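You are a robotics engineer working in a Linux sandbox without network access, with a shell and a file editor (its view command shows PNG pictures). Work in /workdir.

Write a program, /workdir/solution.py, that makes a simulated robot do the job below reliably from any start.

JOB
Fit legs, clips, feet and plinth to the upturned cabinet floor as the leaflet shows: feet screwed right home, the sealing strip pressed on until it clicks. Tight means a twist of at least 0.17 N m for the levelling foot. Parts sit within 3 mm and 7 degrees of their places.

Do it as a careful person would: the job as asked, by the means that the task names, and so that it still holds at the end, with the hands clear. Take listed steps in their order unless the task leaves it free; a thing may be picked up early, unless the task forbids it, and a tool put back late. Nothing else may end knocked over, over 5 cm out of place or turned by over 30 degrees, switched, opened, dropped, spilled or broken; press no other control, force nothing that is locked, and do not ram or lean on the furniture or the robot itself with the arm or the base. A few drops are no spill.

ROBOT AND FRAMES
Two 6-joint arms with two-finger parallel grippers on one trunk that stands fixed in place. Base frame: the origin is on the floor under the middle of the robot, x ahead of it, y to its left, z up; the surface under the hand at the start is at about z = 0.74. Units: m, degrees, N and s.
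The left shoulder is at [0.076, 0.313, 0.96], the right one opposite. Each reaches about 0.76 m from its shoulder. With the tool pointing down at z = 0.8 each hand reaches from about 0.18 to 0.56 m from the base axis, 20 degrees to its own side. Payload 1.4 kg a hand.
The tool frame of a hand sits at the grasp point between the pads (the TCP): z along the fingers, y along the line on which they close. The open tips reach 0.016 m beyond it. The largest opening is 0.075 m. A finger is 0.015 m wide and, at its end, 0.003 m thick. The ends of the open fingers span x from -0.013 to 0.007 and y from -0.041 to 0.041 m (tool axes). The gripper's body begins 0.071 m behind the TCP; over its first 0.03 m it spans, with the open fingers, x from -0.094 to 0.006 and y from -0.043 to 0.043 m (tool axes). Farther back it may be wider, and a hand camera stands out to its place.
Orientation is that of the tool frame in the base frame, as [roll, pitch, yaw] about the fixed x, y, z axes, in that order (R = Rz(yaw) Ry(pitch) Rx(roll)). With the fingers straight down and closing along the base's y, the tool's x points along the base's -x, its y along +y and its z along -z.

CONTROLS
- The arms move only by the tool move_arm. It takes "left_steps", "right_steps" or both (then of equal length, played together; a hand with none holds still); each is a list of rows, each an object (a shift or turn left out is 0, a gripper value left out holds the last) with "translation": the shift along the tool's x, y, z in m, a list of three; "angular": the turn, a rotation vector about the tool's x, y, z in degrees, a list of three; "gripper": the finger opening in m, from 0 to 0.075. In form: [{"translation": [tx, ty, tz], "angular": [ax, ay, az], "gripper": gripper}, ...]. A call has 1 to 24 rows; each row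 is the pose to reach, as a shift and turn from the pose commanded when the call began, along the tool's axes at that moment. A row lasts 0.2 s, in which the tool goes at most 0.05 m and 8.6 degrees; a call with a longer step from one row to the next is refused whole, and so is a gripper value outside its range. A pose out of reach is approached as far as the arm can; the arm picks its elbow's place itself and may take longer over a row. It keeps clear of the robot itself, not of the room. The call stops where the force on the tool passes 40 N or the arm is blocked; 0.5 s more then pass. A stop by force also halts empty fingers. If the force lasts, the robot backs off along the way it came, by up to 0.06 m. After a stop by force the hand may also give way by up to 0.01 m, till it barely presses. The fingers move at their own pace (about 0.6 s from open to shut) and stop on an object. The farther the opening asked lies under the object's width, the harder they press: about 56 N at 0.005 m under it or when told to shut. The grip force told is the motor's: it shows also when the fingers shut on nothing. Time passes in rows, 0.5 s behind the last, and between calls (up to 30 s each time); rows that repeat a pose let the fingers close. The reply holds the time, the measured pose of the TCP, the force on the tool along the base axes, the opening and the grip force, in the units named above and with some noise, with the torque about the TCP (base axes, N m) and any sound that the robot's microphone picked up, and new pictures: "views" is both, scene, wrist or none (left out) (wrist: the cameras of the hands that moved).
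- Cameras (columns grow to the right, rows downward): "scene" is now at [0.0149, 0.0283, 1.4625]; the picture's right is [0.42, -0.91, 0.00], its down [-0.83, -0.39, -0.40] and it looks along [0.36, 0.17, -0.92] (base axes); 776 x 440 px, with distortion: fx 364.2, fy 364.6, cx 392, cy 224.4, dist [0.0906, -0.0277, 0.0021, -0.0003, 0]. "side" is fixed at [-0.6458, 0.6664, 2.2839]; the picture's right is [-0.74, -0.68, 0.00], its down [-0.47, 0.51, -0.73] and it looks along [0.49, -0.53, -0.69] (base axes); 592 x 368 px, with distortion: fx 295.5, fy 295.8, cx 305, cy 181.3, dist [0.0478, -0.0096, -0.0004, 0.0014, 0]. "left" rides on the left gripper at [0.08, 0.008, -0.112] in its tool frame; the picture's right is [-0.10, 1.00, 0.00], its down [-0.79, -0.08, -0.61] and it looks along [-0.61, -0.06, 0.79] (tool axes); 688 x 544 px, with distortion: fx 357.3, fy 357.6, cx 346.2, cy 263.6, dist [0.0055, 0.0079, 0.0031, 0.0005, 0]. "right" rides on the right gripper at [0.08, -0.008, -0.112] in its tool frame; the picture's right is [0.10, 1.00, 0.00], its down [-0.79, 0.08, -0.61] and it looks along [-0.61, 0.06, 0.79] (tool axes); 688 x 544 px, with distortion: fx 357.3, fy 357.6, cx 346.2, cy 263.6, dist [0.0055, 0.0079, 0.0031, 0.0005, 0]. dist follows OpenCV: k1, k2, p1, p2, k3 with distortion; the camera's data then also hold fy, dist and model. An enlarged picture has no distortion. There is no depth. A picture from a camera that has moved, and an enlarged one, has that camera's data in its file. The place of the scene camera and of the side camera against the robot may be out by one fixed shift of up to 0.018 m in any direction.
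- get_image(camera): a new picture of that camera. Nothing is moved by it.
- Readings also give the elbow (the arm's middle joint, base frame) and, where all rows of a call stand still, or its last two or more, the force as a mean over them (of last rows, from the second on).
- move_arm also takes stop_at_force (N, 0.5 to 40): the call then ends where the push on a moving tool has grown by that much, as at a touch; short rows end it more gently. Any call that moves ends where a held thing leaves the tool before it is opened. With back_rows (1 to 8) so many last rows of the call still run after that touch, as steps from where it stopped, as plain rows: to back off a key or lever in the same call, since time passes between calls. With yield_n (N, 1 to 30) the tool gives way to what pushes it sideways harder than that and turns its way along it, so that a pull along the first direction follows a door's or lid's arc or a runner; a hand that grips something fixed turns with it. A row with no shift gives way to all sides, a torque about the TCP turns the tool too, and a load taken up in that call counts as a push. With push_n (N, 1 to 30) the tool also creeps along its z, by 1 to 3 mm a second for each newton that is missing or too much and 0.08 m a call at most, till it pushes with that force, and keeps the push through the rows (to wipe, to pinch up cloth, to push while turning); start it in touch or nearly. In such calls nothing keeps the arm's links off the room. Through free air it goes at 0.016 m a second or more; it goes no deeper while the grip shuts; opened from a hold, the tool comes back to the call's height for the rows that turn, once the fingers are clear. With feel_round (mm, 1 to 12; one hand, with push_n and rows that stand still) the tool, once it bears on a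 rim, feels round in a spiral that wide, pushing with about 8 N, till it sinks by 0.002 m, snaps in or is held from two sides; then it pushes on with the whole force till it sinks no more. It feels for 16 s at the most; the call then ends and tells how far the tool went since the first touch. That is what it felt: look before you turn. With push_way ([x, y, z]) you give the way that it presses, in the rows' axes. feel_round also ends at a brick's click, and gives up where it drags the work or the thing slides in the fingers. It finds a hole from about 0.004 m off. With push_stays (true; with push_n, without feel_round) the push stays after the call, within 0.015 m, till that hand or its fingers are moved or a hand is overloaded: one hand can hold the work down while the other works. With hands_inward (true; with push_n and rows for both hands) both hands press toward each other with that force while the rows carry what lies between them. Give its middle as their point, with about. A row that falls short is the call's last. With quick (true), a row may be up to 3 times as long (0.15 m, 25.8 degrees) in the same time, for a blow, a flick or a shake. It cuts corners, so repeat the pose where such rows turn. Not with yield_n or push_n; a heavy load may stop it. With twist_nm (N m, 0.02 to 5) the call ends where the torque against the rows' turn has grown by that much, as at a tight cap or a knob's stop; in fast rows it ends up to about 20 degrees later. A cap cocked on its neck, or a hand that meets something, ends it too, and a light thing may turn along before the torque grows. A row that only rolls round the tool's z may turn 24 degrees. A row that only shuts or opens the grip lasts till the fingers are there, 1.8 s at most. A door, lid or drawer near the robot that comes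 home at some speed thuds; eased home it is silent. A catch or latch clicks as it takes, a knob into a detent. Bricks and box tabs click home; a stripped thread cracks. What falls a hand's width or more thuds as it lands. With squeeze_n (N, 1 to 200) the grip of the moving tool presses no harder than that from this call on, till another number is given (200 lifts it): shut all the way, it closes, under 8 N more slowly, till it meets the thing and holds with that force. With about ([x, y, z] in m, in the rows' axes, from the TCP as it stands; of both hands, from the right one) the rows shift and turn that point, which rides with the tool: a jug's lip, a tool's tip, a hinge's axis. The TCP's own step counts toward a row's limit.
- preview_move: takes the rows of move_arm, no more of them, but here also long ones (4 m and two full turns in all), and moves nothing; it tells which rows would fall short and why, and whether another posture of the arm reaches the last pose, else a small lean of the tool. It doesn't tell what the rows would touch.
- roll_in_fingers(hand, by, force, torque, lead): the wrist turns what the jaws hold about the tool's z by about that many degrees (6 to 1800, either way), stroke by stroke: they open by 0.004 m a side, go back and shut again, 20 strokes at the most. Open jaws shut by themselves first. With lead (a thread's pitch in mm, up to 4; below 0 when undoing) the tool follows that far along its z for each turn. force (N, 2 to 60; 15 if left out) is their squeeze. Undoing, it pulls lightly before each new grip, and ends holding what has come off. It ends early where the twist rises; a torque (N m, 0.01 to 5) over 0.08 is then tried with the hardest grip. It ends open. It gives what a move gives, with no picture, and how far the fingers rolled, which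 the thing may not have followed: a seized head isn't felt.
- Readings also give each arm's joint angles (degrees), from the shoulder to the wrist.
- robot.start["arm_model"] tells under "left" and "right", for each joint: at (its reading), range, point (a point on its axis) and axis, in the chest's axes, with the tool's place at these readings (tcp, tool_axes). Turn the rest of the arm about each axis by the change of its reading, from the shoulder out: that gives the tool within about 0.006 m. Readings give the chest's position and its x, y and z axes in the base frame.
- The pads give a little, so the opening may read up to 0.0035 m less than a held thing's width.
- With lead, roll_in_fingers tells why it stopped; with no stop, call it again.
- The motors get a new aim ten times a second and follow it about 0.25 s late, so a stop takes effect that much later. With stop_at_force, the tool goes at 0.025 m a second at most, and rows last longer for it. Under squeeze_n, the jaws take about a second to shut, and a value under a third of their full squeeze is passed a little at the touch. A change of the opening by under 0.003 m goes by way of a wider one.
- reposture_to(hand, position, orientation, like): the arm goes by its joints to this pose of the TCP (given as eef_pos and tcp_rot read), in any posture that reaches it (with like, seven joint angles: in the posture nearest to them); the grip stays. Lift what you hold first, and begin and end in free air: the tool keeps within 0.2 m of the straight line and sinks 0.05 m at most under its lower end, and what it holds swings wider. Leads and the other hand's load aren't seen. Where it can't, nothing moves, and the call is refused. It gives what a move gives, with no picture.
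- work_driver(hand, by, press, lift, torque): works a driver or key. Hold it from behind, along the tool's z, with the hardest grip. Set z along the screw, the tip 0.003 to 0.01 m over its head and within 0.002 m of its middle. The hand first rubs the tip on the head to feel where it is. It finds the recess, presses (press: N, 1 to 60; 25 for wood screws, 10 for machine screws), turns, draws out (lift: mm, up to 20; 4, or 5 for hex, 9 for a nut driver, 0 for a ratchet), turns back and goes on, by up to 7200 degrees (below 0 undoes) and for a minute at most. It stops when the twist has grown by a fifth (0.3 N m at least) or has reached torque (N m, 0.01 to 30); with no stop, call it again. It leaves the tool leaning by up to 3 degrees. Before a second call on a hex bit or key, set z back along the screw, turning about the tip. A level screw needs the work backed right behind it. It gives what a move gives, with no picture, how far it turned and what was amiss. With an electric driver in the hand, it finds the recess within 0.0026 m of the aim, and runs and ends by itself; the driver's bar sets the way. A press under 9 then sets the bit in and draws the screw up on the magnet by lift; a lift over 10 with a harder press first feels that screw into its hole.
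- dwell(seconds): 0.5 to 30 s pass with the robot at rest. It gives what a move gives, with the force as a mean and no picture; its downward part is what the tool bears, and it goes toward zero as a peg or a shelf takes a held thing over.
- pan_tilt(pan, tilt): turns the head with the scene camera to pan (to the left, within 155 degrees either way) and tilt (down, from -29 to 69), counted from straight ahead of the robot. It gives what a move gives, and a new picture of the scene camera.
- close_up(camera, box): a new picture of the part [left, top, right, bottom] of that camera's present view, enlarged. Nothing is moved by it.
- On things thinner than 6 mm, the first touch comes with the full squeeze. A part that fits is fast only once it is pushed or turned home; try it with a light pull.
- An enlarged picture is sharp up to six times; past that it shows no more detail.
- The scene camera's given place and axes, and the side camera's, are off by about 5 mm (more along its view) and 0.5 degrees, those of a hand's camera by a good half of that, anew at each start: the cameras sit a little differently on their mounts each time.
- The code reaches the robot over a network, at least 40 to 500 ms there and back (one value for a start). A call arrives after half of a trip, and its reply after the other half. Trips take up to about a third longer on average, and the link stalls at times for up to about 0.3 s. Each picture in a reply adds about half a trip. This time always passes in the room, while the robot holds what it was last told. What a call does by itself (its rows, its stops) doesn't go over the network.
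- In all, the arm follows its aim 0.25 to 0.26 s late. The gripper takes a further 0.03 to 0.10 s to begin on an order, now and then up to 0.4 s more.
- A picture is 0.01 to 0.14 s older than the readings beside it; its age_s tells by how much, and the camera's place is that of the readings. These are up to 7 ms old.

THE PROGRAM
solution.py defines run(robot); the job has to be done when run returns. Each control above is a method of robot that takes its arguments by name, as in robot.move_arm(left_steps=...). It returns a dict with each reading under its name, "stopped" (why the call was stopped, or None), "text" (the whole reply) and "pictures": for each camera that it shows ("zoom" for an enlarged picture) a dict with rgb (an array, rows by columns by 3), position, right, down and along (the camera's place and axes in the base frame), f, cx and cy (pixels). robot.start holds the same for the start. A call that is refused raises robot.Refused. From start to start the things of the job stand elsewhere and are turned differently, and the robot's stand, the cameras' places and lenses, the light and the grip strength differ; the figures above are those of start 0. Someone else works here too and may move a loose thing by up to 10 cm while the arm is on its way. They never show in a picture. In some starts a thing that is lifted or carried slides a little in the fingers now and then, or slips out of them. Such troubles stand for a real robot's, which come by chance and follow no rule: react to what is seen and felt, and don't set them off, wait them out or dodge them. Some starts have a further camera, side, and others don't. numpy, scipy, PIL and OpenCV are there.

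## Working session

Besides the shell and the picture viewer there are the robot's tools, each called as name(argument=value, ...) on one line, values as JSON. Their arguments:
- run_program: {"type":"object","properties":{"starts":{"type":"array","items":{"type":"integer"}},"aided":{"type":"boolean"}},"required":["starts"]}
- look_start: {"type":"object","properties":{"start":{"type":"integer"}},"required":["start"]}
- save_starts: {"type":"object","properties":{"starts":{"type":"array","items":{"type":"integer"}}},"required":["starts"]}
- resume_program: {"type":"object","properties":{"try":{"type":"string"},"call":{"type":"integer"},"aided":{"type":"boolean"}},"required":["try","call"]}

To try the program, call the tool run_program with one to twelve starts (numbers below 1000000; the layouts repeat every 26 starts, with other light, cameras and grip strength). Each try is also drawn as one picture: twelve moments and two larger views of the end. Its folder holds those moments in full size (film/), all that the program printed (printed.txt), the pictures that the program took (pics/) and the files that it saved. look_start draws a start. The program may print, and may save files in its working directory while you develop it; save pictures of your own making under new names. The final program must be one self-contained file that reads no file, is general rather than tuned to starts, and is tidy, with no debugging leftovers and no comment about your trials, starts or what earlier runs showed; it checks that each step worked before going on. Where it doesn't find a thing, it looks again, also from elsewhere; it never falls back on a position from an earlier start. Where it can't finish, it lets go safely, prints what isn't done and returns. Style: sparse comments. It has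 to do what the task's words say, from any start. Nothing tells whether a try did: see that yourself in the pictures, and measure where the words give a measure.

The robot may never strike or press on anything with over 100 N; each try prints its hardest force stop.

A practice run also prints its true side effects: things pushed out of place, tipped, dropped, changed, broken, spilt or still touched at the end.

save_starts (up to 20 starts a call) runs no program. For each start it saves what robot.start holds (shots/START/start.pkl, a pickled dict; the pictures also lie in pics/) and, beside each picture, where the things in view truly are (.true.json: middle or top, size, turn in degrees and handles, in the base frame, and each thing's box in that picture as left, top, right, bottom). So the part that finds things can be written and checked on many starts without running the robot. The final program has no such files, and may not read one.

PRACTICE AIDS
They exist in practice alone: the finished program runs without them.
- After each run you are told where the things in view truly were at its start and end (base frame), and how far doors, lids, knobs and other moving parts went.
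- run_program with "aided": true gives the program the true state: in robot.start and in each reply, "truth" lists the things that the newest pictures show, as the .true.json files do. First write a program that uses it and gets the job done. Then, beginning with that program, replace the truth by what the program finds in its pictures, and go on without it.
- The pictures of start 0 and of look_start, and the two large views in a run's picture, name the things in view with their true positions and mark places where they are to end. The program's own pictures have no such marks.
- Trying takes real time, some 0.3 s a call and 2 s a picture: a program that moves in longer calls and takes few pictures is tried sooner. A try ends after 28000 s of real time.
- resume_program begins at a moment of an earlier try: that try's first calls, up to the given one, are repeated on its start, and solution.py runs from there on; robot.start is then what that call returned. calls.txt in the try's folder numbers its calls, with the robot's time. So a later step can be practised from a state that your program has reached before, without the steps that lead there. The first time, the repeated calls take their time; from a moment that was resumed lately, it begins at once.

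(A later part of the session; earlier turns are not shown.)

```bash
cd /workdir && cat src/arm.py src/plan.py
```

```text
# ---------------------------------------------------------------- the arms

SIDE = {'left': -1.0, 'right': 1.0}
LOW = np.radians([-140, -88, 14, -88, -88, -118])
HIGH = np.radians([140, 118, 175, 88, 88, 118])
UPPER, FORE, BEND, WRIST = 0.264, 0.25224, math.radians(13.76), 0.074
TOOL = np.array([0.0439, 0.0, 0.166])
OPEN = 0.075
SLACK = np.radians([0.04, 0.15, 0.12, 0.45, 0.35, 0.55])
STIFFNESS = np.array([350, 350, 450, 33, 33, 33])

# What an arm's readings may be out by: the lean and place of its base, each joint's zero, its give
# under weight and its play, the camera's seat, and a remainder that changes as the arm moves.
LEAN, PLACE, ZERO, GIVE, PLAY, SEAT, REST = (slice(*s) for s in (
    (0, 2), (2, 5), (5, 11), (11, 17), (17, 23), (23, 29), (29, 35)))
ERRORS, DOUBT = np.zeros(35), np.zeros(35)
ERRORS[GIVE], ERRORS[PLAY] = np.radians([0, 0.03, 0.05, 0.5, 0.4, 0.1]), math.radians(-0.06)
DOUBT[LEAN], DOUBT[PLACE], DOUBT[ZERO] = math.radians(0.8), 0.012, np.radians([1.2, 1, 1, 2.2, 2, 2])
DOUBT[GIVE], DOUBT[PLAY] = np.radians([0.01, 0.04, 0.08, 0.35, 0.3, 0.2]), math.radians(0.05)
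DOUBT[SEAT], DOUBT[REST] = np.diag(spreads(0.3, (1.6, 1.6, 3.2))) ** 0.5, np.diag(spreads(0.12, 0.5)) ** 0.5


def root(hand):
    return np.array([0.06, -0.3 * SIDE[hand], 0.96])


def chain(hand, g):
    """The tool's pose, and the axis and a point of each joint, for one or many sets of joint angles."""
    turn, lift, elbow, wrist, yaw, roll = np.moveaxis(np.asarray(g)[..., None], -2, 0)
    out = np.concatenate([np.cos(turn), np.sin(turn), 0 * turn], -1)
    across = np.concatenate([-np.sin(turn), np.cos(turn), 0 * turn], -1)
    links = [np.sin(t) * out + np.cos(t) * UP for t in (lift, lift + elbow - BEND, lift + elbow + wrist)]
    points = [root(hand) + 0 * out]
    for link in (0.02 * out, UPPER * links[0], FORE * links[1], WRIST * links[2], 0 * out):
        points.append(points[-1] + link)
    x = np.cross(across, links[2])
    y, z = np.cos(yaw) * across + np.sin(yaw) * links[2], np.cos(yaw) * links[2] - np.sin(yaw) * across
    T = np.zeros(out.shape[:-1] + (4, 4))
    T[..., :3, :3] = np.stack([np.cos(roll) * x + np.sin(roll) * y, np.cos(roll) * y - np.sin(roll) * x, z], -1)
    T[..., :3, 3], T[..., 3, 3] = points[5] + T[..., :3, :3] @ TOOL, 1
    return T, np.stack([UP + 0 * out, across, across, across, x, z], -2), np.stack(points, -2)


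def inverse(hand, T):
    """Joint angles for one or many tool poses, and how many degrees they keep from their limits."""
    R = T[..., :3, :3]
    w = T[..., :3, 3] - R @ TOOL - root(hand)
    turn = np.arctan2(w[..., 1], w[..., 0])
    c, s = np.cos(turn)[..., None], np.sin(turn)[..., None]
    out, across = R[..., 0, :] * c + R[..., 1, :] * s, R[..., 1, :] * c - R[..., 0, :] * s
    pitch = np.arctan2(out[..., 2], R[..., 2, 2]) % (2 * math.pi)
    pitch = np.where(pitch > 5.3, pitch - 2 * math.pi, pitch)
    r, h = np.hypot(w[..., 0], w[..., 1]) - 0.02 - WRIST * np.sin(pitch), w[..., 2] - WRIST * np.cos(pitch)
    cosine = (r * r + h * h - UPPER ** 2 - FORE ** 2) / (2 * UPPER * FORE)
    bend = np.arccos(np.clip(cosine, -1, 1))
    lift = np.arctan2(r, h) - np.arctan2(FORE * np.sin(bend), UPPER + FORE * np.cos(bend))
    g = np.stack([turn, lift, bend + BEND, pitch - lift - bend - BEND,
                  -np.arcsin(np.clip(across[..., 2], -1, 1)), np.arctan2(across[..., 0], across[..., 1])], -1)
    room = np.degrees(np.minimum(g - LOW, HIGH - g))
    room[..., 2] = np.minimum(room[..., 2], 200 * (1 - cosine) - 4)
    return g, room.min(-1)


def jacobian(axes, points, p):
    """Turn and shift at point p for each joint, in the base's axes."""
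    return np.concatenate([axes, np.cross(axes, p - points)], 1).T


def weight_torques(hand, g):
    T, axes, points = chain(hand, g)
    masses = [(1.3, points[1:3].mean(0)), (1.0, points[2:4].mean(0)), (0.5, points[3:5].mean(0)),
              (0.9, points[5] + T[:3, :3] @ [0.005, 0, 0.05])]
    return sum(-9.8 * mass * jacobian(axes, points, p)[5] * (np.arange(6) <= i + 1 + (i == 3))
               for i, (mass, p) in enumerate(masses))


def read_pose(reply, hand):
    turn = Rotation.from_euler('xyz', reply[hand + '_tcp_rot'], degrees=True)
    return pose(turn.as_matrix(), reply[hand + '_eef_pos'])


class Arm:
    """One arm. Poses are true ones: its pictures teach it what its readings are out by."""

    def __init__(self, robot, hand):
        self.robot, self.hand = robot, hand
        self.errors, self.spread = ERRORS.copy(), np.diag(DOUBT ** 2)
        self.mount = inv(read_pose(robot.start, hand)) @ camera_pose(robot.start['pictures'][hand])
        self.camera = Frame(np.eye(4))
        self.tool = Frame(inv(self.mount), self.camera, HAND)
        self.fingers = [Frame(np.eye(4), self.tool, finger_shape(side)) for side in (-1, 1)]
        self.bodies, self.load = [self.tool] + self.fingers, None
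        self.way, self.lead, self.trim, self.adrift = np.zeros(6), np.zeros(6), np.zeros(6), True
        self.g = self.goal = self.sent = self.seen_at = inverse(hand, read_pose(robot.start, hand))[0]
        self.read(robot.start)

    def read(self, reply):
        g = inverse(self.hand, read_pose(reply, self.hand))[0]
        lag, moved = self.sent - g, g - self.g
        self.way = np.where(abs(moved) > 0.003, np.sign(np.where(abs(lag) > 0.002, lag, moved)), self.way)
        self.g, self.reply = g, reply
        self.width, self.grip_force = reply[self.hand + '_width'], reply[self.hand + '_grasp_force']
        self.force, self.moment = (np.array(reply[self.hand + key]) for key in ('_ft_force', '_moment'))
        self.place_hand()

    def place_hand(self):
        mount = twisted(self.mount, self.errors[SEAT])
        self.camera.local, self.tool.local = self.truly(self.g, self.way) @ mount, inv(mount)
        for side, finger in zip((-1, 1), self.fingers):
            finger.local = at(0, side * self.width / 2 / MM)

    @property
    def pose(self):
        return self.tool.pose

    @property
    def base(self):
        return pose(rot([*self.errors[LEAN], 0]), root(self.hand) + self.errors[PLACE]) @ pose(None, -root(self.hand))

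    def excess(self, g, way):
        return self.errors[ZERO] + self.errors[GIVE] * weight_torques(self.hand, g) + self.errors[PLAY] * way

    def truly(self, g, way=0):
        return twisted(self.base @ chain(self.hand, g + self.excess(g, way))[0], self.errors[REST])

    def roughly(self, T):
        """Joint readings for many true poses, and their room, leaving out the small errors."""
        g, room = inverse(self.hand, inv(self.base) @ T)
        g = g - self.errors[ZERO]
        return g, np.minimum(room, np.degrees(np.minimum(g - LOW, HIGH - g).min(-1)))

    def solve(self, T, way=0):
        true = inverse(self.hand, inv(self.base) @ T @ inv(twisted(np.eye(4), self.errors[REST])))[0]
        return true - self.excess(true - self.errors[ZERO], way)

    def sensitivity(self):
        """How the camera's pose, in its own axes, goes with the errors."""
        C = inv(self.base) @ self.camera.pose
        _, axes, points = chain(self.hand, self.g + self.excess(self.g, self.way))
        own = np.kron(np.eye(2), C[:3, :3].T)
        joints = own @ jacobian(axes, points, C[:3, 3])
        T = inv(self.base) @ self.pose
        return np.hstack([own @ jacobian(np.eye(3)[:2], root(self.hand), C[:3, 3]), own[:, 3:], joints,
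                          joints * weight_torques(self.hand, self.g), joints * self.way, np.eye(6),
                          own @ jacobian(T[:3, :3].T, T[:3, 3], C[:3, 3]), own[:, 3:] @ T[:3, :3]])

    def expect_camera(self):
        kept = math.exp(-0.03 - np.linalg.norm(self.g - self.seen_at) / 0.5)
        self.errors[REST] *= kept
        self.spread[REST] *= kept
        self.spread[:, REST] *= kept
        self.spread[REST, REST] += np.diag((1 - kept ** 2) * DOUBT[REST] ** 2)
        self.seen_at = self.g
        self.place_hand()
        J = self.sensitivity()
        self.camera.expect(J @ self.spread @ J.T)
        self.gain = self.spread @ J.T @ self.camera.weight

    def learn(self):
        """Takes the camera's fitted pose into the errors."""
        fitted, gain, before = self.camera.local, self.gain, self.camera.weight
        news = np.linalg.inv(self.camera.spread) - before
        news = news @ np.linalg.inv(np.eye(6) + spreads(0.06, 0.2) @ news)
        self.spread = self.spread - gain @ (np.linalg.inv(before) - np.linalg.inv(before + news)) @ gain.T
        self.spread = (self.spread + self.spread.T) / 2
        for _ in range(3):
            self.place_hand()
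            self.errors = self.errors + gain @ twist(self.camera.local, fitted)
        self.place_hand()

    def send(self, aims, grip=None, pace=1.0, **options):
        """Moves through the joint aims, at a share of the full pace. Returns why it was stopped, if it was."""
        rows, last = [], self.sent
        for aim in aims:
            count = 1
            while True:
                steps = last + np.arange(count + 1)[:, None] / count * (aim - last)
                poses = chain(self.hand, steps)[0]
                load = max(max(d / 0.047, a / 8.2) for d, a in map(gap, poses, poses[1:])) / pace
                if load <= 1:
                    break
                count = max(count + 1, int(count * load))
            rows += zip(steps[1:], poses[1:])
            last = aim
        while rows:
            start = chain(self.hand, self.sent)[0]
            steps = []
            for g, T in rows[:24]:
                step = twist(start, T)
                if np.linalg.norm(step[:3]) > 2.6:
                    break
                steps.append({'translation': step[3:].tolist(), 'angular': np.degrees(step[:3]).tolist()})
                if grip is not None:
                    steps[-1]['gripper'] = float(np.clip(grip, 0, OPEN))
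                self.sent = g
            rows = rows[len(steps):]
            asked = {key: value for key, value in options.items() if key != 'views' or not rows}
            self.read(self.robot.move_arm(**{self.hand + '_steps': steps}, **asked))
            if self.reply['stopped']:
                self.sent = self.goal = self.g
                self.trim, self.adrift = np.zeros(6), True
                return self.reply['stopped']
        return None

    def anchor(self):
        """Makes the robot's commanded pose a known one again. Needs free air."""
        T = chain(self.hand, self.g)[0]
        angles = Rotation.from_matrix(T[:3, :3]).as_euler('xyz', degrees=True)
        try:
            reply = self.robot.reposture_to(hand=self.hand, position=T[:3, 3].tolist(), orientation=angles.tolist(),
                                            like=self.reply[self.hand + '_joint angles'])
        except self.robot.Refused:
            return
        self.sent = self.goal = self.g
        self.trim, self.adrift = np.zeros(6), False
        self.read(reply)

    def aims(self, goals):
        """Joint aims for these joint goals, led by what the joints' friction holds back."""
        aims, turned = [], self.goal
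        for g in goals:
            moving = abs(g - turned) > 0.0026
            self.lead = np.where(moving, np.sign(g - turned), self.lead)
            turned = np.where(moving | (self.lead * (g - turned) > 0), g, turned)
            aims.append(g + self.lead * (SLACK - self.errors[PLAY]) + self.trim)
        self.goal = turned
        return aims

    def follow(self, poses, grip=None, rest=1, **options):
        aims = self.aims([self.solve(T) for T in poses])
        return self.send(aims + aims[-1:] * rest, grip, **options)

    def line(self, T, step=0.012, **options):
        start = self.truly(self.goal)
        distance, turn = gap(start, T)
        count = int(max(distance / step, turn / (step * 250))) + 1
        return self.follow([blend(start, T, (i + 1) / count) for i in range(count)], **options)

    def correct(self, T, point, share=0.75):
        """Trims the three big joints by the miss of a point of the tool. Returns the miss."""
        spot = apply(self.pose, point)
        miss = apply(T, point) - spot
        J = jacobian(*chain(self.hand, self.g)[1:], spot)[3:, :3]
        self.trim[:3] = np.clip(self.trim[:3] + share * np.linalg.solve(J.T @ J + 0.001 * np.eye(3), J.T @ miss),
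                                -0.02, 0.02)
        return miss

    def press(self, T, force, point=(0, 0, 0), **options):
        """Holds the pose while a point of the tool pushes with this force on what stops it."""
        aim = self.aims([self.solve(T)])[0]
        give = jacobian(*chain(self.hand, aim)[1:], apply(T, point))[3:].T @ force / STIFFNESS
        return self.send([aim + give * share for share in (0.3, 0.6, 0.85, 1, 1)], **options)

    def grip(self, width, **options):
        return self.send([self.sent] * 2, width, **options)


# ---------------------------------------------------------------- grasps and paths

def hand_probe():
    """Points on the hand: place (mm), the finger they ride on, how far open, and the room they need (mm)."""
    rows = []
    heights, *outline = np.array(FINGER[::-1]).T
    for z in (14.7, 7, -3, -15, -28, -42, -55, -69):
        a, b, thick = (np.interp(z, heights, part) for part in outline)
        for x, side in itertools.product(np.linspace(a, b, int((b - a) / (7 - z / 8)) + 2), (-1, 1)):
            need = max(0, -z / 10)
            rows += [(x, 0, z, side, 0, need), (x, side * min(thick, 3 + 3 * (x - a)), z, side, 1, need)]
    for x, y in itertools.product(np.linspace(-94, 8, 6), np.linspace(-1, 1, 5)):
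        rows += [(x, 45 * y, -69, 0, 0, 8), (x, 62 * y, -102, 0, 0, 10)]
    for z, t in itertools.product((-125, -160, -195), np.arange(6) * math.pi / 3):
        rows.append((-44 + 36 * math.cos(t), 36 * math.sin(t), z, 0, 0, 12))
    rows += [(x, y, z, 0, 0, 8) for x, y, z in itertools.product((64, 98), (-22, 0, 22), (-96, -130))]
    rows += [(x, 0, -118, 0, 0, 10) for x in (20, 42)]
    return np.array(rows, float)


PROBE = hand_probe()
NEED = PROBE[:, 5] * MM
PLAY_ROOM = 0.012


def hand_points(width, opening):
    """The probe's points in the tool's frame, for fingers that sweep between two widths."""
    width, opening = np.asarray(width)[..., None], np.asarray(opening)[..., None]
    return PROBE[:, :3] * MM + (PROBE[:, 3] * np.where(PROBE[:, 4], opening, width) / 2)[..., None] * [0, 1, 0]


def surface(shape, step=0.012):
    """Points along the edges of a shape, and across it."""
    points = np.concatenate([shape.lines[:, :3], shape.corners, shape.centres])
    return points[np.unique((points / step).round(), axis=0, return_index=True)[1]]


class Grasps:
    """Ways to hold a part: the tool's pose in the part's frame, the width between the pads, and a cost."""

    def __init__(self, shape, rows):
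        poses = np.array([pose(rz(turn) @ ry(180 - tilt), np.array(spot) * MM) @ at(z=-depth)
                          for spot, turn, tilt, depth, _, _ in rows])
        widths, costs = np.array([row[4:] for row in rows], float).T * [[MM], [1]]
        points = carried(poses, hand_points(widths + 0.002, widths + 0.002))
        room = Solids([Frame(np.eye(4), None, shape)]).distance(points.reshape(-1, 3), 0.01).reshape(len(rows), -1)
        good = (room > np.where(PROBE[:, 3], 0, 0.004)).all(1)
        self.poses, self.widths, self.costs = poses[good], widths[good], costs[good]


def all_grasps():
    turns, tilts = range(0, 360, 15), range(-180, 180, 15)
    every = itertools.product
    leg = [((0, 0, 66), turn, tilt, depth, 27.8, depth / 12 + (tilt / 70) ** 2)
           for turn, tilt, depth in every(turns, tilts, (1, 8)) if abs(tilt) <= (135 if depth > 1 else 60)]
    clip = [((0, -5.65 * (turn % 180 == 0), z), turn, tilt, 7, 40 + 11.3 * (turn % 180 == 0),
             (turn % 180 == 0) + abs(z - 10) / 5 + (math.sin(math.radians(tilt)) / 0.8) ** 2)
            for turn, tilt, z in every(range(0, 360, 90), range(-180, 180, 10), (6, 8, 10, 12, 14))]
    foot = [((0, 0, 24), turn, tilt, 3, 49, (min(abs(tilt), 90) / 70) ** 2) for turn, tilt in every(turns, tilts)]
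    foot += [((0, 0, 10), turn, tilt, 8, 36.1, 1) for turn, tilt in every(turns, tilts) if abs(tilt) >= 135]
    plinth = [((x, -8, z), turn, tilt, 0, 16, (x / 45) ** 2 + (math.sin(math.radians(tilt)) / 0.8) ** 2)
              for turn, tilt, x, z in every((0, 180), tilts, range(-135, 136, 15), (14, 86))
              if (abs(tilt) <= 90) == (z > 50)]
    strip = [((x, 0, z), turn, tilt, 9, 22.6, (x / 70) ** 2 + abs(z - 7) / 4 + (math.sin(math.radians(tilt)) / 0.8) ** 2)
             for turn, tilt, x, z in every((0, 180), tilts, range(-100, 101, 25), (5, 7, 9))]
    return {shape: Grasps(shape, rows)
            for shape, rows in ((LEG, leg), (CLIP, clip), (FOOT, foot), (PLINTH, plinth), (STRIP, strip))}


class Terrain:
    """The height of all that stands on the table, also widened by each of several margins."""

    CELL, CORNER, SIZE = 0.002, np.array([-0.2, -0.75]), np.array([560, 880])
    MARGINS = np.array([0, 1, 2, 3, 5, 7, 10, 14]) * CELL

    def __init__(self, bodies):
        height = np.full(self.SIZE, TABLE_Z, np.float32)
        for body in bodies:
            T = body.pose
            for planes, (_, corners) in zip(body.shape.planes @ inv(T), body.shape.solids):
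                cells = self.cells(apply(T, corners))
                (x0, y0), (x1, y1) = cells.min(0), cells.max(0) + 1
                x, y = (self.CORNER[i] + self.CELL * np.arange(a, b) for i, (a, b) in enumerate(((x0, x1), (y0, y1))))
                top, bottom = 9.0, -9.0
                for a, b, c, d in planes[planes[:, :3].any(1)]:
                    level = (0.0004 - d - a * x[:, None] - b * y) / (c if abs(c) > 1e-6 else 1e-6)
                    top, bottom = (top, np.maximum(bottom, level)) if c < -1e-6 else (np.minimum(top, level), bottom)
                np.maximum(height[x0:x1, y0:y1], np.where(top > bottom, top, 0), out=height[x0:x1, y0:y1])
        layers = [height]
        for step in range(1, 15):
            height = cv2.dilate(height, cv2.getStructuringElement(cv2.MORPH_RECT if step % 2 else cv2.MORPH_CROSS, (3, 3)))
            if np.isclose(self.MARGINS, step * self.CELL).any():
                layers.append(height)
        self.layers = np.stack(layers, -1)

    def cells(self, points):
        return np.clip(np.rint((points[..., :2] - self.CORNER) / self.CELL).astype(int), 0, self.SIZE - 1)

    def height(self, points, layer=0):
        cells = self.cells(points)
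        return self.layers[cells[..., 0], cells[..., 1], layer]

    def room(self, points, need):
        """The least level room round each set of points beyond what they need; below 0 where they touch."""
        free = (self.height(points, slice(None)) < (points[..., 2] - need - 0.0015)[..., None]).sum(-1)
        return (np.append(-0.004, self.MARGINS)[free] - need).min(-1)


def way_out(poses):
    """The direction in which the open hand leaves a grasp: upward between the pads' planes, or backward."""
    closing = poses[..., :3, 1]
    up = UP - closing * closing[..., 2:]
    return unit(np.where(abs(closing[..., 2:]) < 0.5, up, -poses[..., :3, 2]))


def pose_costs(arm, poses, widths, terrain, rise=0.04):
    """How awkward each tool pose is for the arm; infinite where it is out of reach or touches something."""
    out = way_out(poses)
    raised = poses.copy()
    raised[:, :3, 3] += rise * out
    g, room = arm.roughly(poses)
    room = np.minimum(room, arm.roughly(raised)[1] + 2)
    costs = np.where(room > 3, 12 / np.maximum(room, 3) + (g[:, 4] / 1.2) ** 2, np.inf)
    some = np.flatnonzero(room > 3)
    for chunk in np.array_split(some, len(some) // 400 + 1):
        points = carried(poses[chunk], hand_points(widths[chunk], widths[chunk] + PLAY_ROOM))
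        free = terrain.room(points, NEED)
        slanted = np.flatnonzero((out[chunk, 2] < 0.98) & (free > 0))
        for share in (0.4, 1.0):
            moved = points[slanted] + share * rise * out[chunk][slanted, None]
            free[slanted] = np.minimum(free[slanted], terrain.room(moved, NEED))
        costs[chunk] += np.where(free > 0, 0.008 / np.maximum(free, 0.001), np.inf)
    return costs


def find_path(arm, goal, terrain, load=None, opening=OPEN):
    """Joint goals that lead to the goal clear of the terrain, and how deep the best way still cuts in."""
    points, start = hand_points(opening, opening)[::2], arm.goal
    if load is not None:
        points = np.concatenate([points, apply(load.local, surface(load.shape))])

    def cut(path):
        steps = np.concatenate([np.linspace(a, b, int(abs(b - a).max() / 0.05) + 2) for a, b in zip(path, path[1:])])
        poses, _, joints = chain(arm.hand, steps + arm.errors[ZERO])
        spots = carried(arm.base @ poses, points)
        links = np.concatenate([joints[:, 2:5], (joints[:, 2:3] + joints[:, 3:4]) / 2], 1) - 0.04 * UP
        depth = np.maximum((terrain.height(spots, 4) + 0.01 - spots[..., 2]).max(1),
                           (terrain.height(links, 7) - links[..., 2]).max(1))
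        close = np.maximum((terrain.height(spots, 7) + 0.025 - spots[..., 2]).max(1), 0)
        hard = np.maximum((terrain.height(spots, 1) - spots[..., 2]).max(1), 0)
        return (300 * np.clip(depth, 0, 0.03).sum() + 6 * np.minimum(close, 0.03).sum() + 20 * (hard > 0).sum()
                + np.maximum(spots[..., 2].min(1) - 0.92, 0).sum() * (load is not None)), hard.max()

    def raised(g, rise, back):
        T = chain(arm.hand, g)[0]
        higher, room = inverse(arm.hand, shifted(T, rise * UP - back * unit((T[:3, 3] - root(arm.hand)) * [1, 1, 0])))
        return higher if room > 1 else g - [0, 2.2 * rise, 0, 0, 0, 0]

    paths = [[start, goal]]
    for rise, back in ((0.04, 0), (0.08, 0), (0.08, 0.06), (0.14, 0.03), (0.2, 0.08)):
        first, last = raised(start, rise, back), raised(goal, rise, back)
        paths += [[start, first, goal], [start, last, goal], [start, first, last, goal],
                  [start, raised((start + goal) / 2, rise, back), goal],
                  [start, first, raised((start + goal) / 2, rise + 0.04, back + 0.03), last, goal]]
    lengths = [np.linalg.norm(np.diff(path, axis=0) * [1.5, 1.5, 1.5, 0.7, 0.7, 0.5], axis=1).sum() for path in paths]
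    best = (np.inf, 0, None)
    for i in np.argsort(lengths):
        if lengths[i] < best[0]:
            cost, depth = cut(paths[i])
            best = min(best, (lengths[i] + cost, depth, i))
    return paths[best[2]][1:], best[1]


def viewpoint(arm, points, worth, distance, terrain, solids, clear=0.03):
    """A tool pose from which the hand's camera sees the most worth of these points, and which it sees."""
    count = 4000
    aims = points[DICE.choice(len(points), count, p=worth / worth.sum())]
    back = unit(UP + DICE.normal(size=(count, 3)) * [0.45, 0.45, 0])
    right = unit(np.cross(DICE.normal(size=(count, 3)), back))
    cameras = np.tile(np.eye(4), (count, 1, 1))
    cameras[:, :3, :3] = np.stack([right, np.cross(right, back), -back], -1) @ rx(-19)
    cameras[:, :3, 3] = aims + back * distance * DICE.uniform(0.85, 1.2, (count, 1))
    g, room = arm.roughly(cameras @ arm.tool.local)
    good = np.flatnonzero(room > 8)
    spots = carried(cameras[good] @ arm.tool.local, hand_points(OPEN, OPEN)[::2])
    good = good[(terrain.room(spots, clear) > -clear + 0.02) & (spots[..., 2].min(1) > TABLE_Z + 0.12)]
    if not len(good):
        return None, np.zeros(len(points), bool)
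    q = carried(np.linalg.inv(cameras[good]), points)
    u, v = q[..., 0] / np.maximum(q[..., 2], 0.01), q[..., 1] / np.maximum(q[..., 2], 0.01)
    seen = (abs(u) < 0.85) & (abs(v) < 0.62) & (v < -0.2 + 2 * np.maximum(abs(u) - 0.3, 0))
    sharp = np.minimum(distance / np.linalg.norm(q, axis=-1), 1) ** 2
    scores = (seen * sharp) @ worth / (1 + 0.1 * np.linalg.norm(g[good] - arm.goal, axis=1))
    options = []
    for i in np.argsort(-scores)[:25]:
        sight = points - cameras[good[i], :3, 3]
        open_view = seen[i] & (solids.cast(cameras[good[i], :3, 3], unit(sight))[0] > np.linalg.norm(sight, axis=1) - 0.01)
        options.append((scores[i] * (open_view @ worth) / (seen[i] @ worth + 1e-9), i, open_view))
    _, i, open_view = max(options, key=lambda option: option[0])
    return cameras[good[i]] @ arm.tool.local, open_view
```

```bash
cd /workdir && cat build.sh exp/dev.py exp/e6.py exp/e9.py exp/fd0.py exp/fd1.py exp/lib.py exp/off.py exp/replay.py
```

```text
#!/bin/bash
cd /workdir; cat src/geo.py src/shape.py src/vision.py src/parts.py src/arm.py $(ls src/plan.py src/find.py src/job.py 2>/dev/null) "$@" > solution.py; python3 -c "import ast;ast.parse(open('solution.py').read())"; wc -l solution.py

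# ======== dev harness (not part of the final program)
import pickle, time, os, sys, traceback
np.set_printoptions(precision=2, suppress=True, linewidth=170)
class Logged:
    def __init__(s, robot):
        s._r = robot; s.Refused = robot.Refused; s.start = robot.start; s.n = 0; s.last = robot.start
        s.f = open('log.pkl', 'wb'); s._save('start', {}, robot.start)
    def _save(s, name, kw, r):
        e = dict(r) if isinstance(r, dict) else {'refused': str(r)}
        e['pictures'] = {c: {**{k: v for k, v in p.items() if k != 'rgb'}, 'jpg': cv2.imencode('.png', p['rgb'][..., ::-1], [cv2.IMWRITE_PNG_COMPRESSION, 1])[1]} for c, p in e.get('pictures', {}).items()}
        e['call'], e['kw'] = name, kw
        pickle.dump(e, s.f); s.f.flush()
    def __getattr__(s, name):
        fn = getattr(s._r, name)
        def call(**kw):
            s.n += 1
            try: r = fn(**kw)
            except s.Refused as err:
                s._save(name, kw, err); raise
            s._save(name, kw, r); s.last = r
            return r
        return call
def truth_pose(t, shape):
    R = rz(t['yaw']); return pose(R, np.array(t['centre']) - R @ shape.middle)
def down(p, yaw=0, tilt=0):
    return pose(rz(yaw) @ ry(180 - tilt), p)
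def draw(view, traced, scale=1, gamma=0.7):
    im = (255 * (view.rgb / 255.) ** gamma).astype(np.uint8)
    im = cv2.resize(im, None, fx=scale, fy=scale, interpolation=cv2.INTER_CUBIC)
    for e in traced:
        if e.view is not view: continue
        ok = (e.trust > 0.15) & (abs(e.misses()) < 1.3)
        for p, o, s in zip(e.pixels(), ok, e.strong):
            q = ((p + 0.5) * scale - 0.5) * 16
            cv2.circle(im, (int(q[0]), int(q[1])), 18, ((0, 255, 0) if s else (0, 200, 255)) if o else ((255, 0, 0) if s else (255, 0, 255)), -1, cv2.LINE_AA, 4)
    return im
def tw(A, B):
    t = twist(A, B); return np.r_[np.degrees(t[:3]), t[3:] * 1e3]
TABLE_SHAPE = block_shape(TABLE, ((0, 1200), (-600, 900), (-30, 0)))
NAMES = {'cabinet leg': LEG, 'plinth clip': CLIP, 'levelling foot': FOOT, 'plinth': PLINTH, 'sealing strip': STRIP}
PARK = {'left': down([0.12, 0.58, 1.0], 75), 'right': down([0.27, -0.34, 1.0], -10)}
class Bench:
    def __init__(s, robot):
        s.robot = robot; s.arms = {h: Arm(robot, h) for h in SIDE}; s.grasps = all_grasps(); s.n = 0
        s.table = Frame(at(z=740), None, TABLE_SHAPE); s.parts = []; s.boards = []; s.fitted = []
        for t in robot.start['truth']:
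            if t['name'] == 'cabinet floor': s.floor = Frame(truth_pose(t, FLOOR), None, FLOOR); s.floor.expect(spreads((.01, .01, .05), (.1, .1, .01)))
            elif t['name'] == 'parts board':
                sh = board_shape(1 if t['centre'][1] > 0.2 else -1); s.boards.append(Frame(truth_pose(t, sh), None, sh)); s.boards[-1].expect(spreads((.05, .05, .5), (1, 1, .1)))
            elif t['name'] in NAMES:
                sh = NAMES[t['name']]; p = Frame(truth_pose(t, sh), None, sh); p.t = t; p.expect(spreads((2, 2, 3), (2, 2, 0.3))); s.parts.append(p)
        x0, y0 = s.floor.pose[:2, 3] / MM
        s.fixed = [Frame(np.eye(4), None, block_shape(UNKNOWN, ((x0 + 180, x0 + 380), (y0 - 220, y0 + 215), (740, 800)), ((x0 + 220, x0 + 380), (y0 - 220, y0 + 215), (740, 880)), ((x0 + 250, x0 + 380), (y0 - 220, y0 + 215), (740, 1010)), ((-200, 135), (-400, 400), (740, 895))))]
    def things(s): return [s.floor] + s.boards + s.parts + s.fixed
    def terrain(s, *without): return Terrain([b for b in s.things() if b not in without])
    def look(s, arm, parts=(), tag=''):
        pic = arm.reply.get('pictures', {}).get(arm.hand)
        if pic is None: arm.send([arm.sent], views='wrist'); pic = arm.reply['pictures'][arm.hand]
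        arm.reply = {**arm.reply, 'pictures': {}}
        arm.expect_camera(); v = View(pic, arm.camera)
        bodies = [s.table] + s.things() + arm.bodies; anchors = [s.floor] + s.boards
        for b in anchors: b.doubt((.001, .001, .03), (.1, .1, .001)); b.expect()
        cam = arm.camera; S = cam.spread; S2 = 3 * S + spreads(0.5, 2)
        search(v, trace([v], anchors, bodies), cam, S2)
        tr = fit([v], anchors, bodies, [cam] + anchors, (5, 3, 2), 400)
        print(' look', tag, 'sup %.2f %d' % support(tr), 'cam', tw(cam.prior, cam.local), 'floor', tw(s.floor.prior, s.floor.local)[2:5])
        if support(tr)[0] > 0.6: arm.learn()
        else: arm.place_hand()
        for p in parts:
            p.expect(); search(v, trace([v], [p], bodies), p, p.spread * 2 + spreads(1, 2)); t2 = fit([v], [p], bodies, [p], (5, 3, 2)); tr += t2
            print('   part sup %.2f %d' % support(t2), tw(p.prior, p.local), 'sd', np.sqrt(np.diag(p.spread)) * [57, 57, 57, 1e3, 1e3, 1e3]); p.doubt(.3, .3)
        s.n += 1; cv2.imwrite('d%03d_%s.jpg' % (s.n, tag), draw(v, tr)[..., ::-1])
    def travel(s, arm, T, grip=None, **kw):
        path, depth = find_path(arm, arm.solve(T), s.terrain(arm.load), arm.load, arm.width if grip is None else grip)
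        if depth > 0: print('path cuts', depth)
        arm.trim[:] = 0; aims = arm.aims(path)
        st = arm.send(aims + aims[-1:] * 2, grip, **kw)
        if st: print('STOP', st)
    def park(s, arm): s.travel(arm, PARK[arm.hand])
    def settle(s, arm, T, point, tol=0.0006):
        for k in range(4):
            miss = apply(T, point) - apply(arm.pose, point); print('   settle', miss * 1e3)
            if np.linalg.norm(miss[:2]) < tol and abs(miss[2]) < 0.0012: break
            arm.correct(T, point); arm.follow([T])
    def choose(s, part, goals, hands=SIDE, extra=None):
        G = s.grasps[part.shape]; ter = s.terrain(part); best = (np.inf,)
        for h in hands:
            arm = s.arms[h]; c = pose_costs(arm, part.pose @ G.poses, G.widths, ter) + G.costs
            for k, goal in enumerate(goals):
                d = c + pose_costs(arm, goal @ G.poses, G.widths, ter); i = d.argmin(); best = min(best, (d[i], h, i, k))
        return best
    def pick(s, arm, part, i):
        G = s.grasps[part.shape]; w = G.widths[i]
        T = part.pose @ G.poses[i]; s.travel(arm, shifted(T, 0.05 * UP), OPEN, views='wrist'); s.look(arm, [part], 'pre')
        T = part.pose @ G.poses[i]
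        arm.line(shifted(T, 0.02 * UP), grip=w + PLAY_ROOM); arm.correct(T=shifted(T, 0.02 * UP), point=np.zeros(3)); arm.line(T, 0.007)
        print('  at', tw(T, arm.pose), arm.force); arm.grip(0.0); print('  width %.1f force %.1f' % (arm.width * 1e3, arm.grip_force), arm.force)
        part.parent, part.local = arm.tool, inv(G.poses[i]); part.spread = spreads((1.5, 4, 1.5), (2.5, 1, 2.5), part.local); arm.load = part
        st = arm.line(shifted(T, 0.045 * UP), 0.008); print('  lifted', arm.width, arm.force, st)
    def hover(s, arm, goal, up, point):
        part = arm.load
        s.travel(arm, shifted(goal, (up + 0.015) * UP) @ inv(part.local), views='wrist'); s.look(arm, [part], 'held')
        print('  held rel', tw(goal, part.pose))
        T = shifted(goal, (up + 0.003) * UP) @ inv(part.local); arm.line(T, 0.005); s.settle(arm, T, apply(part.local, point)); s.look(arm, [part], 'near')
        T = shifted(goal, up * UP) @ inv(part.local); arm.correct(shifted(T, 0.003 * UP), apply(part.local, point), 0.0); arm.line(T, 0.005); s.settle(arm, T, apply(part.local, point))
    def show(s, arm, goal, tag):
        t = arm.reply['text']; snd = [l for l in t.split('\n') if not l.startswith(('t:', 'left', 'right', 'chest', 'head'))]
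        print('  ', tag, tw(goal, arm.load.pose), 'F', arm.force, 'M', arm.moment, 'w %.1f' % (arm.width * 1e3), snd)
    def lower(s, arm, goal, zs):
        for z in zs:
            st = arm.line(shifted(goal, z * MM * UP) @ inv(arm.load.local), 0.003); s.show(arm, goal, z)
            if st or arm.force[2] > 24: break
    def release(s, arm, w=None):
        part = arm.load; part.put(part.pose); arm.load = None
        arm.trim[:] = 0; T = arm.pose; arm.follow([T]); arm.grip(min(OPEN, arm.width + 0.016)); arm.line(shifted(T, 0.06 * UP), views='wrist')
        if arm.adrift: arm.anchor()
        part.spread = spreads(2, 2); s.look(arm, [part], 'after')
    def truth(s, shape):
        th = s.robot.get_image(camera='scene')['truth']
        print('  truth', [(t['name'], (apply(inv(s.floor.pose), t['centre']) * 1e3).round(0), t['yaw'], t['tilt']) for t in th if (NAMES.get(t['name']) is shape or t['name'] == 'cabinet floor') and abs(apply(inv(s.floor.pose), t['centre'])[0]) < 0.14])
    def save(s, name):
        import io
        f = open(name + '.pkl', 'wb'); P = pickle.Pickler(f); known = {id(v): k for k, v in KNOWN(s.robot).items()}
        P.persistent_id = lambda o: known.get(id(o)) or (('class', o.__name__) if isinstance(o, type) and o.__name__ in ('Frame', 'Arm', 'Shape') else None)
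        P.dump({k: v for k, v in s.__dict__.items() if k != 'grasps'}); f.close(); print('SAVED', name, 'call', s.robot.n)
def KNOWN(robot): return dict(robot=robot, LEG=LEG, CLIP=CLIP, FOOT=FOOT, PLINTH=PLINTH, STRIP=STRIP, FLOOR=FLOOR, HAND=HAND)
def restore(robot, path):
    U = pickle.Unpickler(open(path, 'rb')); U.persistent_load = lambda k: globals()[k[1]] if isinstance(k, tuple) else KNOWN(robot)[k]
    b = Bench.__new__(Bench); b.__dict__.update(U.load()); b.grasps = all_grasps(); return b
def start(robot):
    b = Bench(robot)
    for a in b.arms.values(): a.anchor()
    b.park(b.arms['left']); c = b.floor.pose[:3, 3]
    for h in ('right', 'left'):
        a = b.arms[h]; sg = -SIDE[h]
        for d, yaw, tilt in (([-0.12, 0.2 * sg, 0.24], -30 * sg, 30), ([-0.1, 0.1 * sg, 0.17], 10 * sg, 5), ([-0.05, 0.17 * sg, 0.15], -80 * sg, 10)):
            T = down(c + d, yaw, tilt)
            if a.roughly(T)[1] < 5: print('skip'); continue
            b.travel(a, T, views='wrist'); b.look(a, [], 'cal')
        if h == 'right': b.park(a)
    return b
def fetch(b, shape, goals):
    opts = [(b.choose(p, goals), p) for p in b.parts if p.shape is shape and p not in b.fitted and p.t['tilt'] < 6]
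    (c, h, i, k), p = min(opts, key=lambda o: o[0][0]); arm = b.arms[h]
    print('FETCH', p.t['name'], c, h, 'grasp', b.grasps[shape].poses[i][:3, 2:].T)
    for o in b.arms.values():
        if o is not arm and gap(o.pose, PARK[o.hand])[0] > 0.05: b.park(o)
    b.pick(arm, p, i); b.fitted.append(p)
    return arm, p, goals[k]
REST_POSTURE = np.radians([0, -48, 70, 82, 0, 0])
def _run(robot):
    robot = Logged(robot); b = Bench(robot); x0, y0 = b.floor.pose[:2, 3]
    b.fixed = [Frame(np.eye(4), None, block_shape(UNKNOWN, ((x0/MM + 175, x0/MM + 380), (y0/MM - 310, y0/MM + 255), (740, 1010)), ((-150, 150), (-420, 420), (740, 895))))]
    for a in b.arms.values(): a.anchor(); print(a.send([REST_POSTURE] * 2)); a.goal = a.sent
    r = robot.pan_tilt(pan=heading([x0, y0]) * 0.6, tilt=62); p = r['pictures']['scene']; v = View(p, Frame(camera_pose(p)))
    px = v.project(np.array([[x0 + a, y0 + c, z] for a in (-0.25, 0.3) for c in (-0.6, 0.62) for z in (0.74, 0.8)]))[0]
    lo, hi = np.maximum(px.min(0), 0), np.minimum(px.max(0), v.size - 1); print(v.f, lo, hi)
    size = v.size * max((hi - lo) / 1.9 / v.size)
    for k in itertools.product((0, 1), (0, 1)):
        a = np.clip(lo + np.array(k) * (hi - lo - size), 0, v.size - size - 1); robot.close_up(camera='scene', box=[int(t) for t in (*a, *(a + size))])
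    grid = np.array([[x0 + a, y0 + c, 0.775] for a in np.arange(-0.22, 0.25, 0.04) for c in np.arange(-0.5, 0.58, 0.04)])
    ter = b.terrain(); sol = Solids([p for p in b.parts if p.shape is PLINTH and p.t['tilt'] < 20] + b.fixed); eye = v.frame.pose[:3, 3]
    hidden = sol.cast(eye, unit(grid - eye))[0] < np.linalg.norm(grid - eye, axis=1) - 0.01
    worth = (1 + 4 * hidden) * (ter.height(grid) < 0.85) * 1.0; mid = (abs(grid[:, 1] - y0) < 0.15) & (abs(grid[:, 0] - x0) < 0.15)
    for h in ('right', 'left'):
        a = b.arms[h]; own = (grid[:, 1] - y0) * SIDE[h] < -0.1
        for k in range(3):
            w = mid * 1.0 if k == 0 else worth * own
            t = time.time(); T, seen = viewpoint(a, grid, w, 0.36, ter, sol); print(h, k, time.time() - t, (w @ seen) / w.sum())
            if k: worth = worth * np.where(seen, 0.1, 1)
            b.travel(a, T, views='wrist'); b.look(a, [], 'cal')
        a.send([REST_POSTURE]); a.goal = a.sent
    b.arms['left'].send([REST_POSTURE] * 2)
    for x, yaw, tilt in itertools.product((0.17, 0.19, 0.21, 0.24), (0, 90), (0,)) if abs(x0 - 0.346) < 0.01 and abs(y0 - 0.151) < 0.01 else ():
        a = b.arms['left']; a.send([a.solve(down([x, 0.1, 1.0], yaw - 45))] * 2); T0 = chain('left', a.sent)[0]; rows = []
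        for z in np.linspace(1.0, 0.8, 11):
            st = twist(T0, down([x, 0.1, z], yaw)); rows.append({'translation': st[3:].tolist(), 'angular': np.degrees(st[:3]).tolist()})
        print(x, yaw, robot.preview_move(left_steps=rows)['text'][:600])
def run(robot):
    import contextlib
    with open('out.txt', 'w') as f, contextlib.redirect_stdout(f):
        try: _run(robot)
        except Exception: traceback.print_exc(file=f)
exec(open('/workdir/exp/lib.py').read())
exec(open('/workdir/exp/e6.py').read().split('class Bench')[0])
STARTS=[0,1,2,7,9,13,15,20,22,23,24,25]
def scene(s):
    L=load(f'014_start{s}'); w=[e for e in L if e['call']=='pan_tilt'][0]['pictures']['scene']; T=[e['pictures']['zoom'] for e in L if e['call']=='close_up']
    head=Frame(camera_pose(w)); whole=View(w,head); return L,head,whole,mosaic(whole,T,head)
exec(open('/workdir/exp/fd0.py').read())
out={}
for s in STARTS:
    L,head,whole,v=scene(s); t0=time.time(); tr={n:[t for t in L[0]['truth'] if t['name']==n] for n in('cabinet floor','parts board')}
    plan=plan_view(whole,.756); T,top=match_plan(plan,FLOOR,range(0,360,5)); floor=Frame(T,None,FLOOR); table=Frame(at(z=740),None,TABLE_SHAPE)
    msg=f'{s} floor {top:.2f} {tw(truth_pose(tr["cabinet floor"][0],FLOOR),T)[2:5]}'; boards=[]
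    for side in (1,-1):
        p=plan.copy(); j=int((T[1,3]-PLAN_CORNER[1])/PLAN_CELL); p[:,slice(None,j) if side>0 else slice(j,None)]=TONES[TABLE]*EMPHASIS+np.median(plan[:,j-40:j+40],(0,1))*0
        B,top=match_plan(p,board_shape(side),range(-180,0,5)); boards.append(Frame(B,None,board_shape(side)))
        t=[t for t in tr['parts board'] if (t['centre'][1]>T[1,3])==(side>0)][0]; msg+=f' | {top:.2f} {tw(truth_pose(t,boards[-1].shape),B)[2:5]}'
    anchors=[floor]+boards; bodies=[table]+anchors
    for a in anchors: a.expect(level(3,8)); search(v,trace([v],[a],bodies),a,a.spread); a.expect()
    head.expect(spreads(.5,12)); tr2=fit([v],anchors,bodies,[head]+anchors,(12,6,3,2),400)
    print(msg,'sup',[round(support(tr2,a)[0],2) for a in anchors],'cam',tw(head.prior,head.local),'t %.1f'%(time.time()-t0))
    # shift into the true frame
    D=truth_pose(tr['cabinet floor'][0],FLOOR)@inv(floor.pose); out[s]=dict(head=D@head.local,boards=[D@b.pose for b in boards],floor=D@floor.pose)
    print('     boards vs truth',[tw(truth_pose(t,b.shape),D@b.pose)[2:5] for b in boards for t in tr['parts board'] if abs(t['centre'][1]-b.pose[1,3])<.1])
pickle.dump(out,open('/workdir/out/cal.pkl','wb'))
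import os,sys
os.environ['OMP_NUM_THREADS']=os.environ['OPENBLAS_NUM_THREADS']='1'
for f in ['src/geo.py','src/shape.py','src/vision.py','src/parts.py','src/arm.py','src/plan.py','src/find.py','src/job.py','exp/dev.py']:
    if os.path.exists('/workdir/'+f): exec(compile(open('/workdir/'+f).read(),'/workdir/'+f,'exec'))
import pickle,time,glob,json
def load(run,pics=True):
    f=open(f'/workdir/runs/{run}/log.pkl','rb'); L=[]
    while True:
        try: e=pickle.load(f)
        except (EOFError,pickle.UnpicklingError): break
        L+=e if isinstance(e,list) else [e]
    if pics:
        for e in L: unpack(e)
    return L
def unpack(e):
    for p in e['pictures'].values():
        if 'jpg' in p and 'rgb' not in p: p['rgb']=cv2.imdecode(p['jpg'],1)[...,::-1].copy()
    return e
def tile(ims,cols,name='a',w=None):
    if w: ims=[cv2.resize(i,(w,int(i.shape[0]*w/i.shape[1])),interpolation=cv2.INTER_AREA) for i in ims]
    h=max(i.shape[0] for i in ims); w=max(i.shape[1] for i in ims)
    S=np.zeros((h*((len(ims)+cols-1)//cols),w*cols,3),np.uint8)
    for k,i in enumerate(ims): S[(k//cols)*h:(k//cols)*h+i.shape[0],(k%cols)*w:(k%cols)*w+i.shape[1]]=i
    cv2.imwrite('/workdir/out/'+name+'.png',S[...,::-1])
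exec(open('/workdir/exp/lib.py').read())
for f in ('e6','e8'): exec(compile(open(f'/workdir/exp/{f}.py').read(),f,'exec'))
class Fake:
    Refused=Exception
    def __init__(s,n):
        s.start=pickle.load(open(f'/workdir/shots/{n}/start.pkl','rb')); T={}
        for f in glob.glob(f'/workdir/shots/{n}/pics/*.true.json'):
            for t in json.load(open(f))['things']: T[(t['name'],tuple(t.get('centre',t.get('middle',()))))]=t
        s.start['truth']=list(T.values())
import os,sys
os.environ['OMP_NUM_THREADS']=os.environ['OPENBLAS_NUM_THREADS']='1'
import pickle,cv2,numpy as np
class Done(BaseException): pass
class Replay:
    class Refused(Exception): pass
    def __init__(s,run,stop=10**9):
        s.f=open(f'/workdir/runs/{run}/log.pkl','rb'); s.start=s._next(); s.n=0; s.stop=stop
    def _next(s):
        try: e=pickle.load(s.f)
        except (EOFError,pickle.UnpicklingError): raise Done
        for p in e['pictures'].values(): p['rgb']=cv2.imdecode(p.pop('jpg'),1)[...,::-1].copy()
        return e
    def __getattr__(s,name):
        def call(**kw):
            s.n+=1
            if s.n>s.stop: raise Done
            e=s._next()
            if e['call']!=name: print('DIVERGED',s.n,name,e['call']); raise Done
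            if 'refused' in e: raise s.Refused(e['refused'])
            return e
        return call
```

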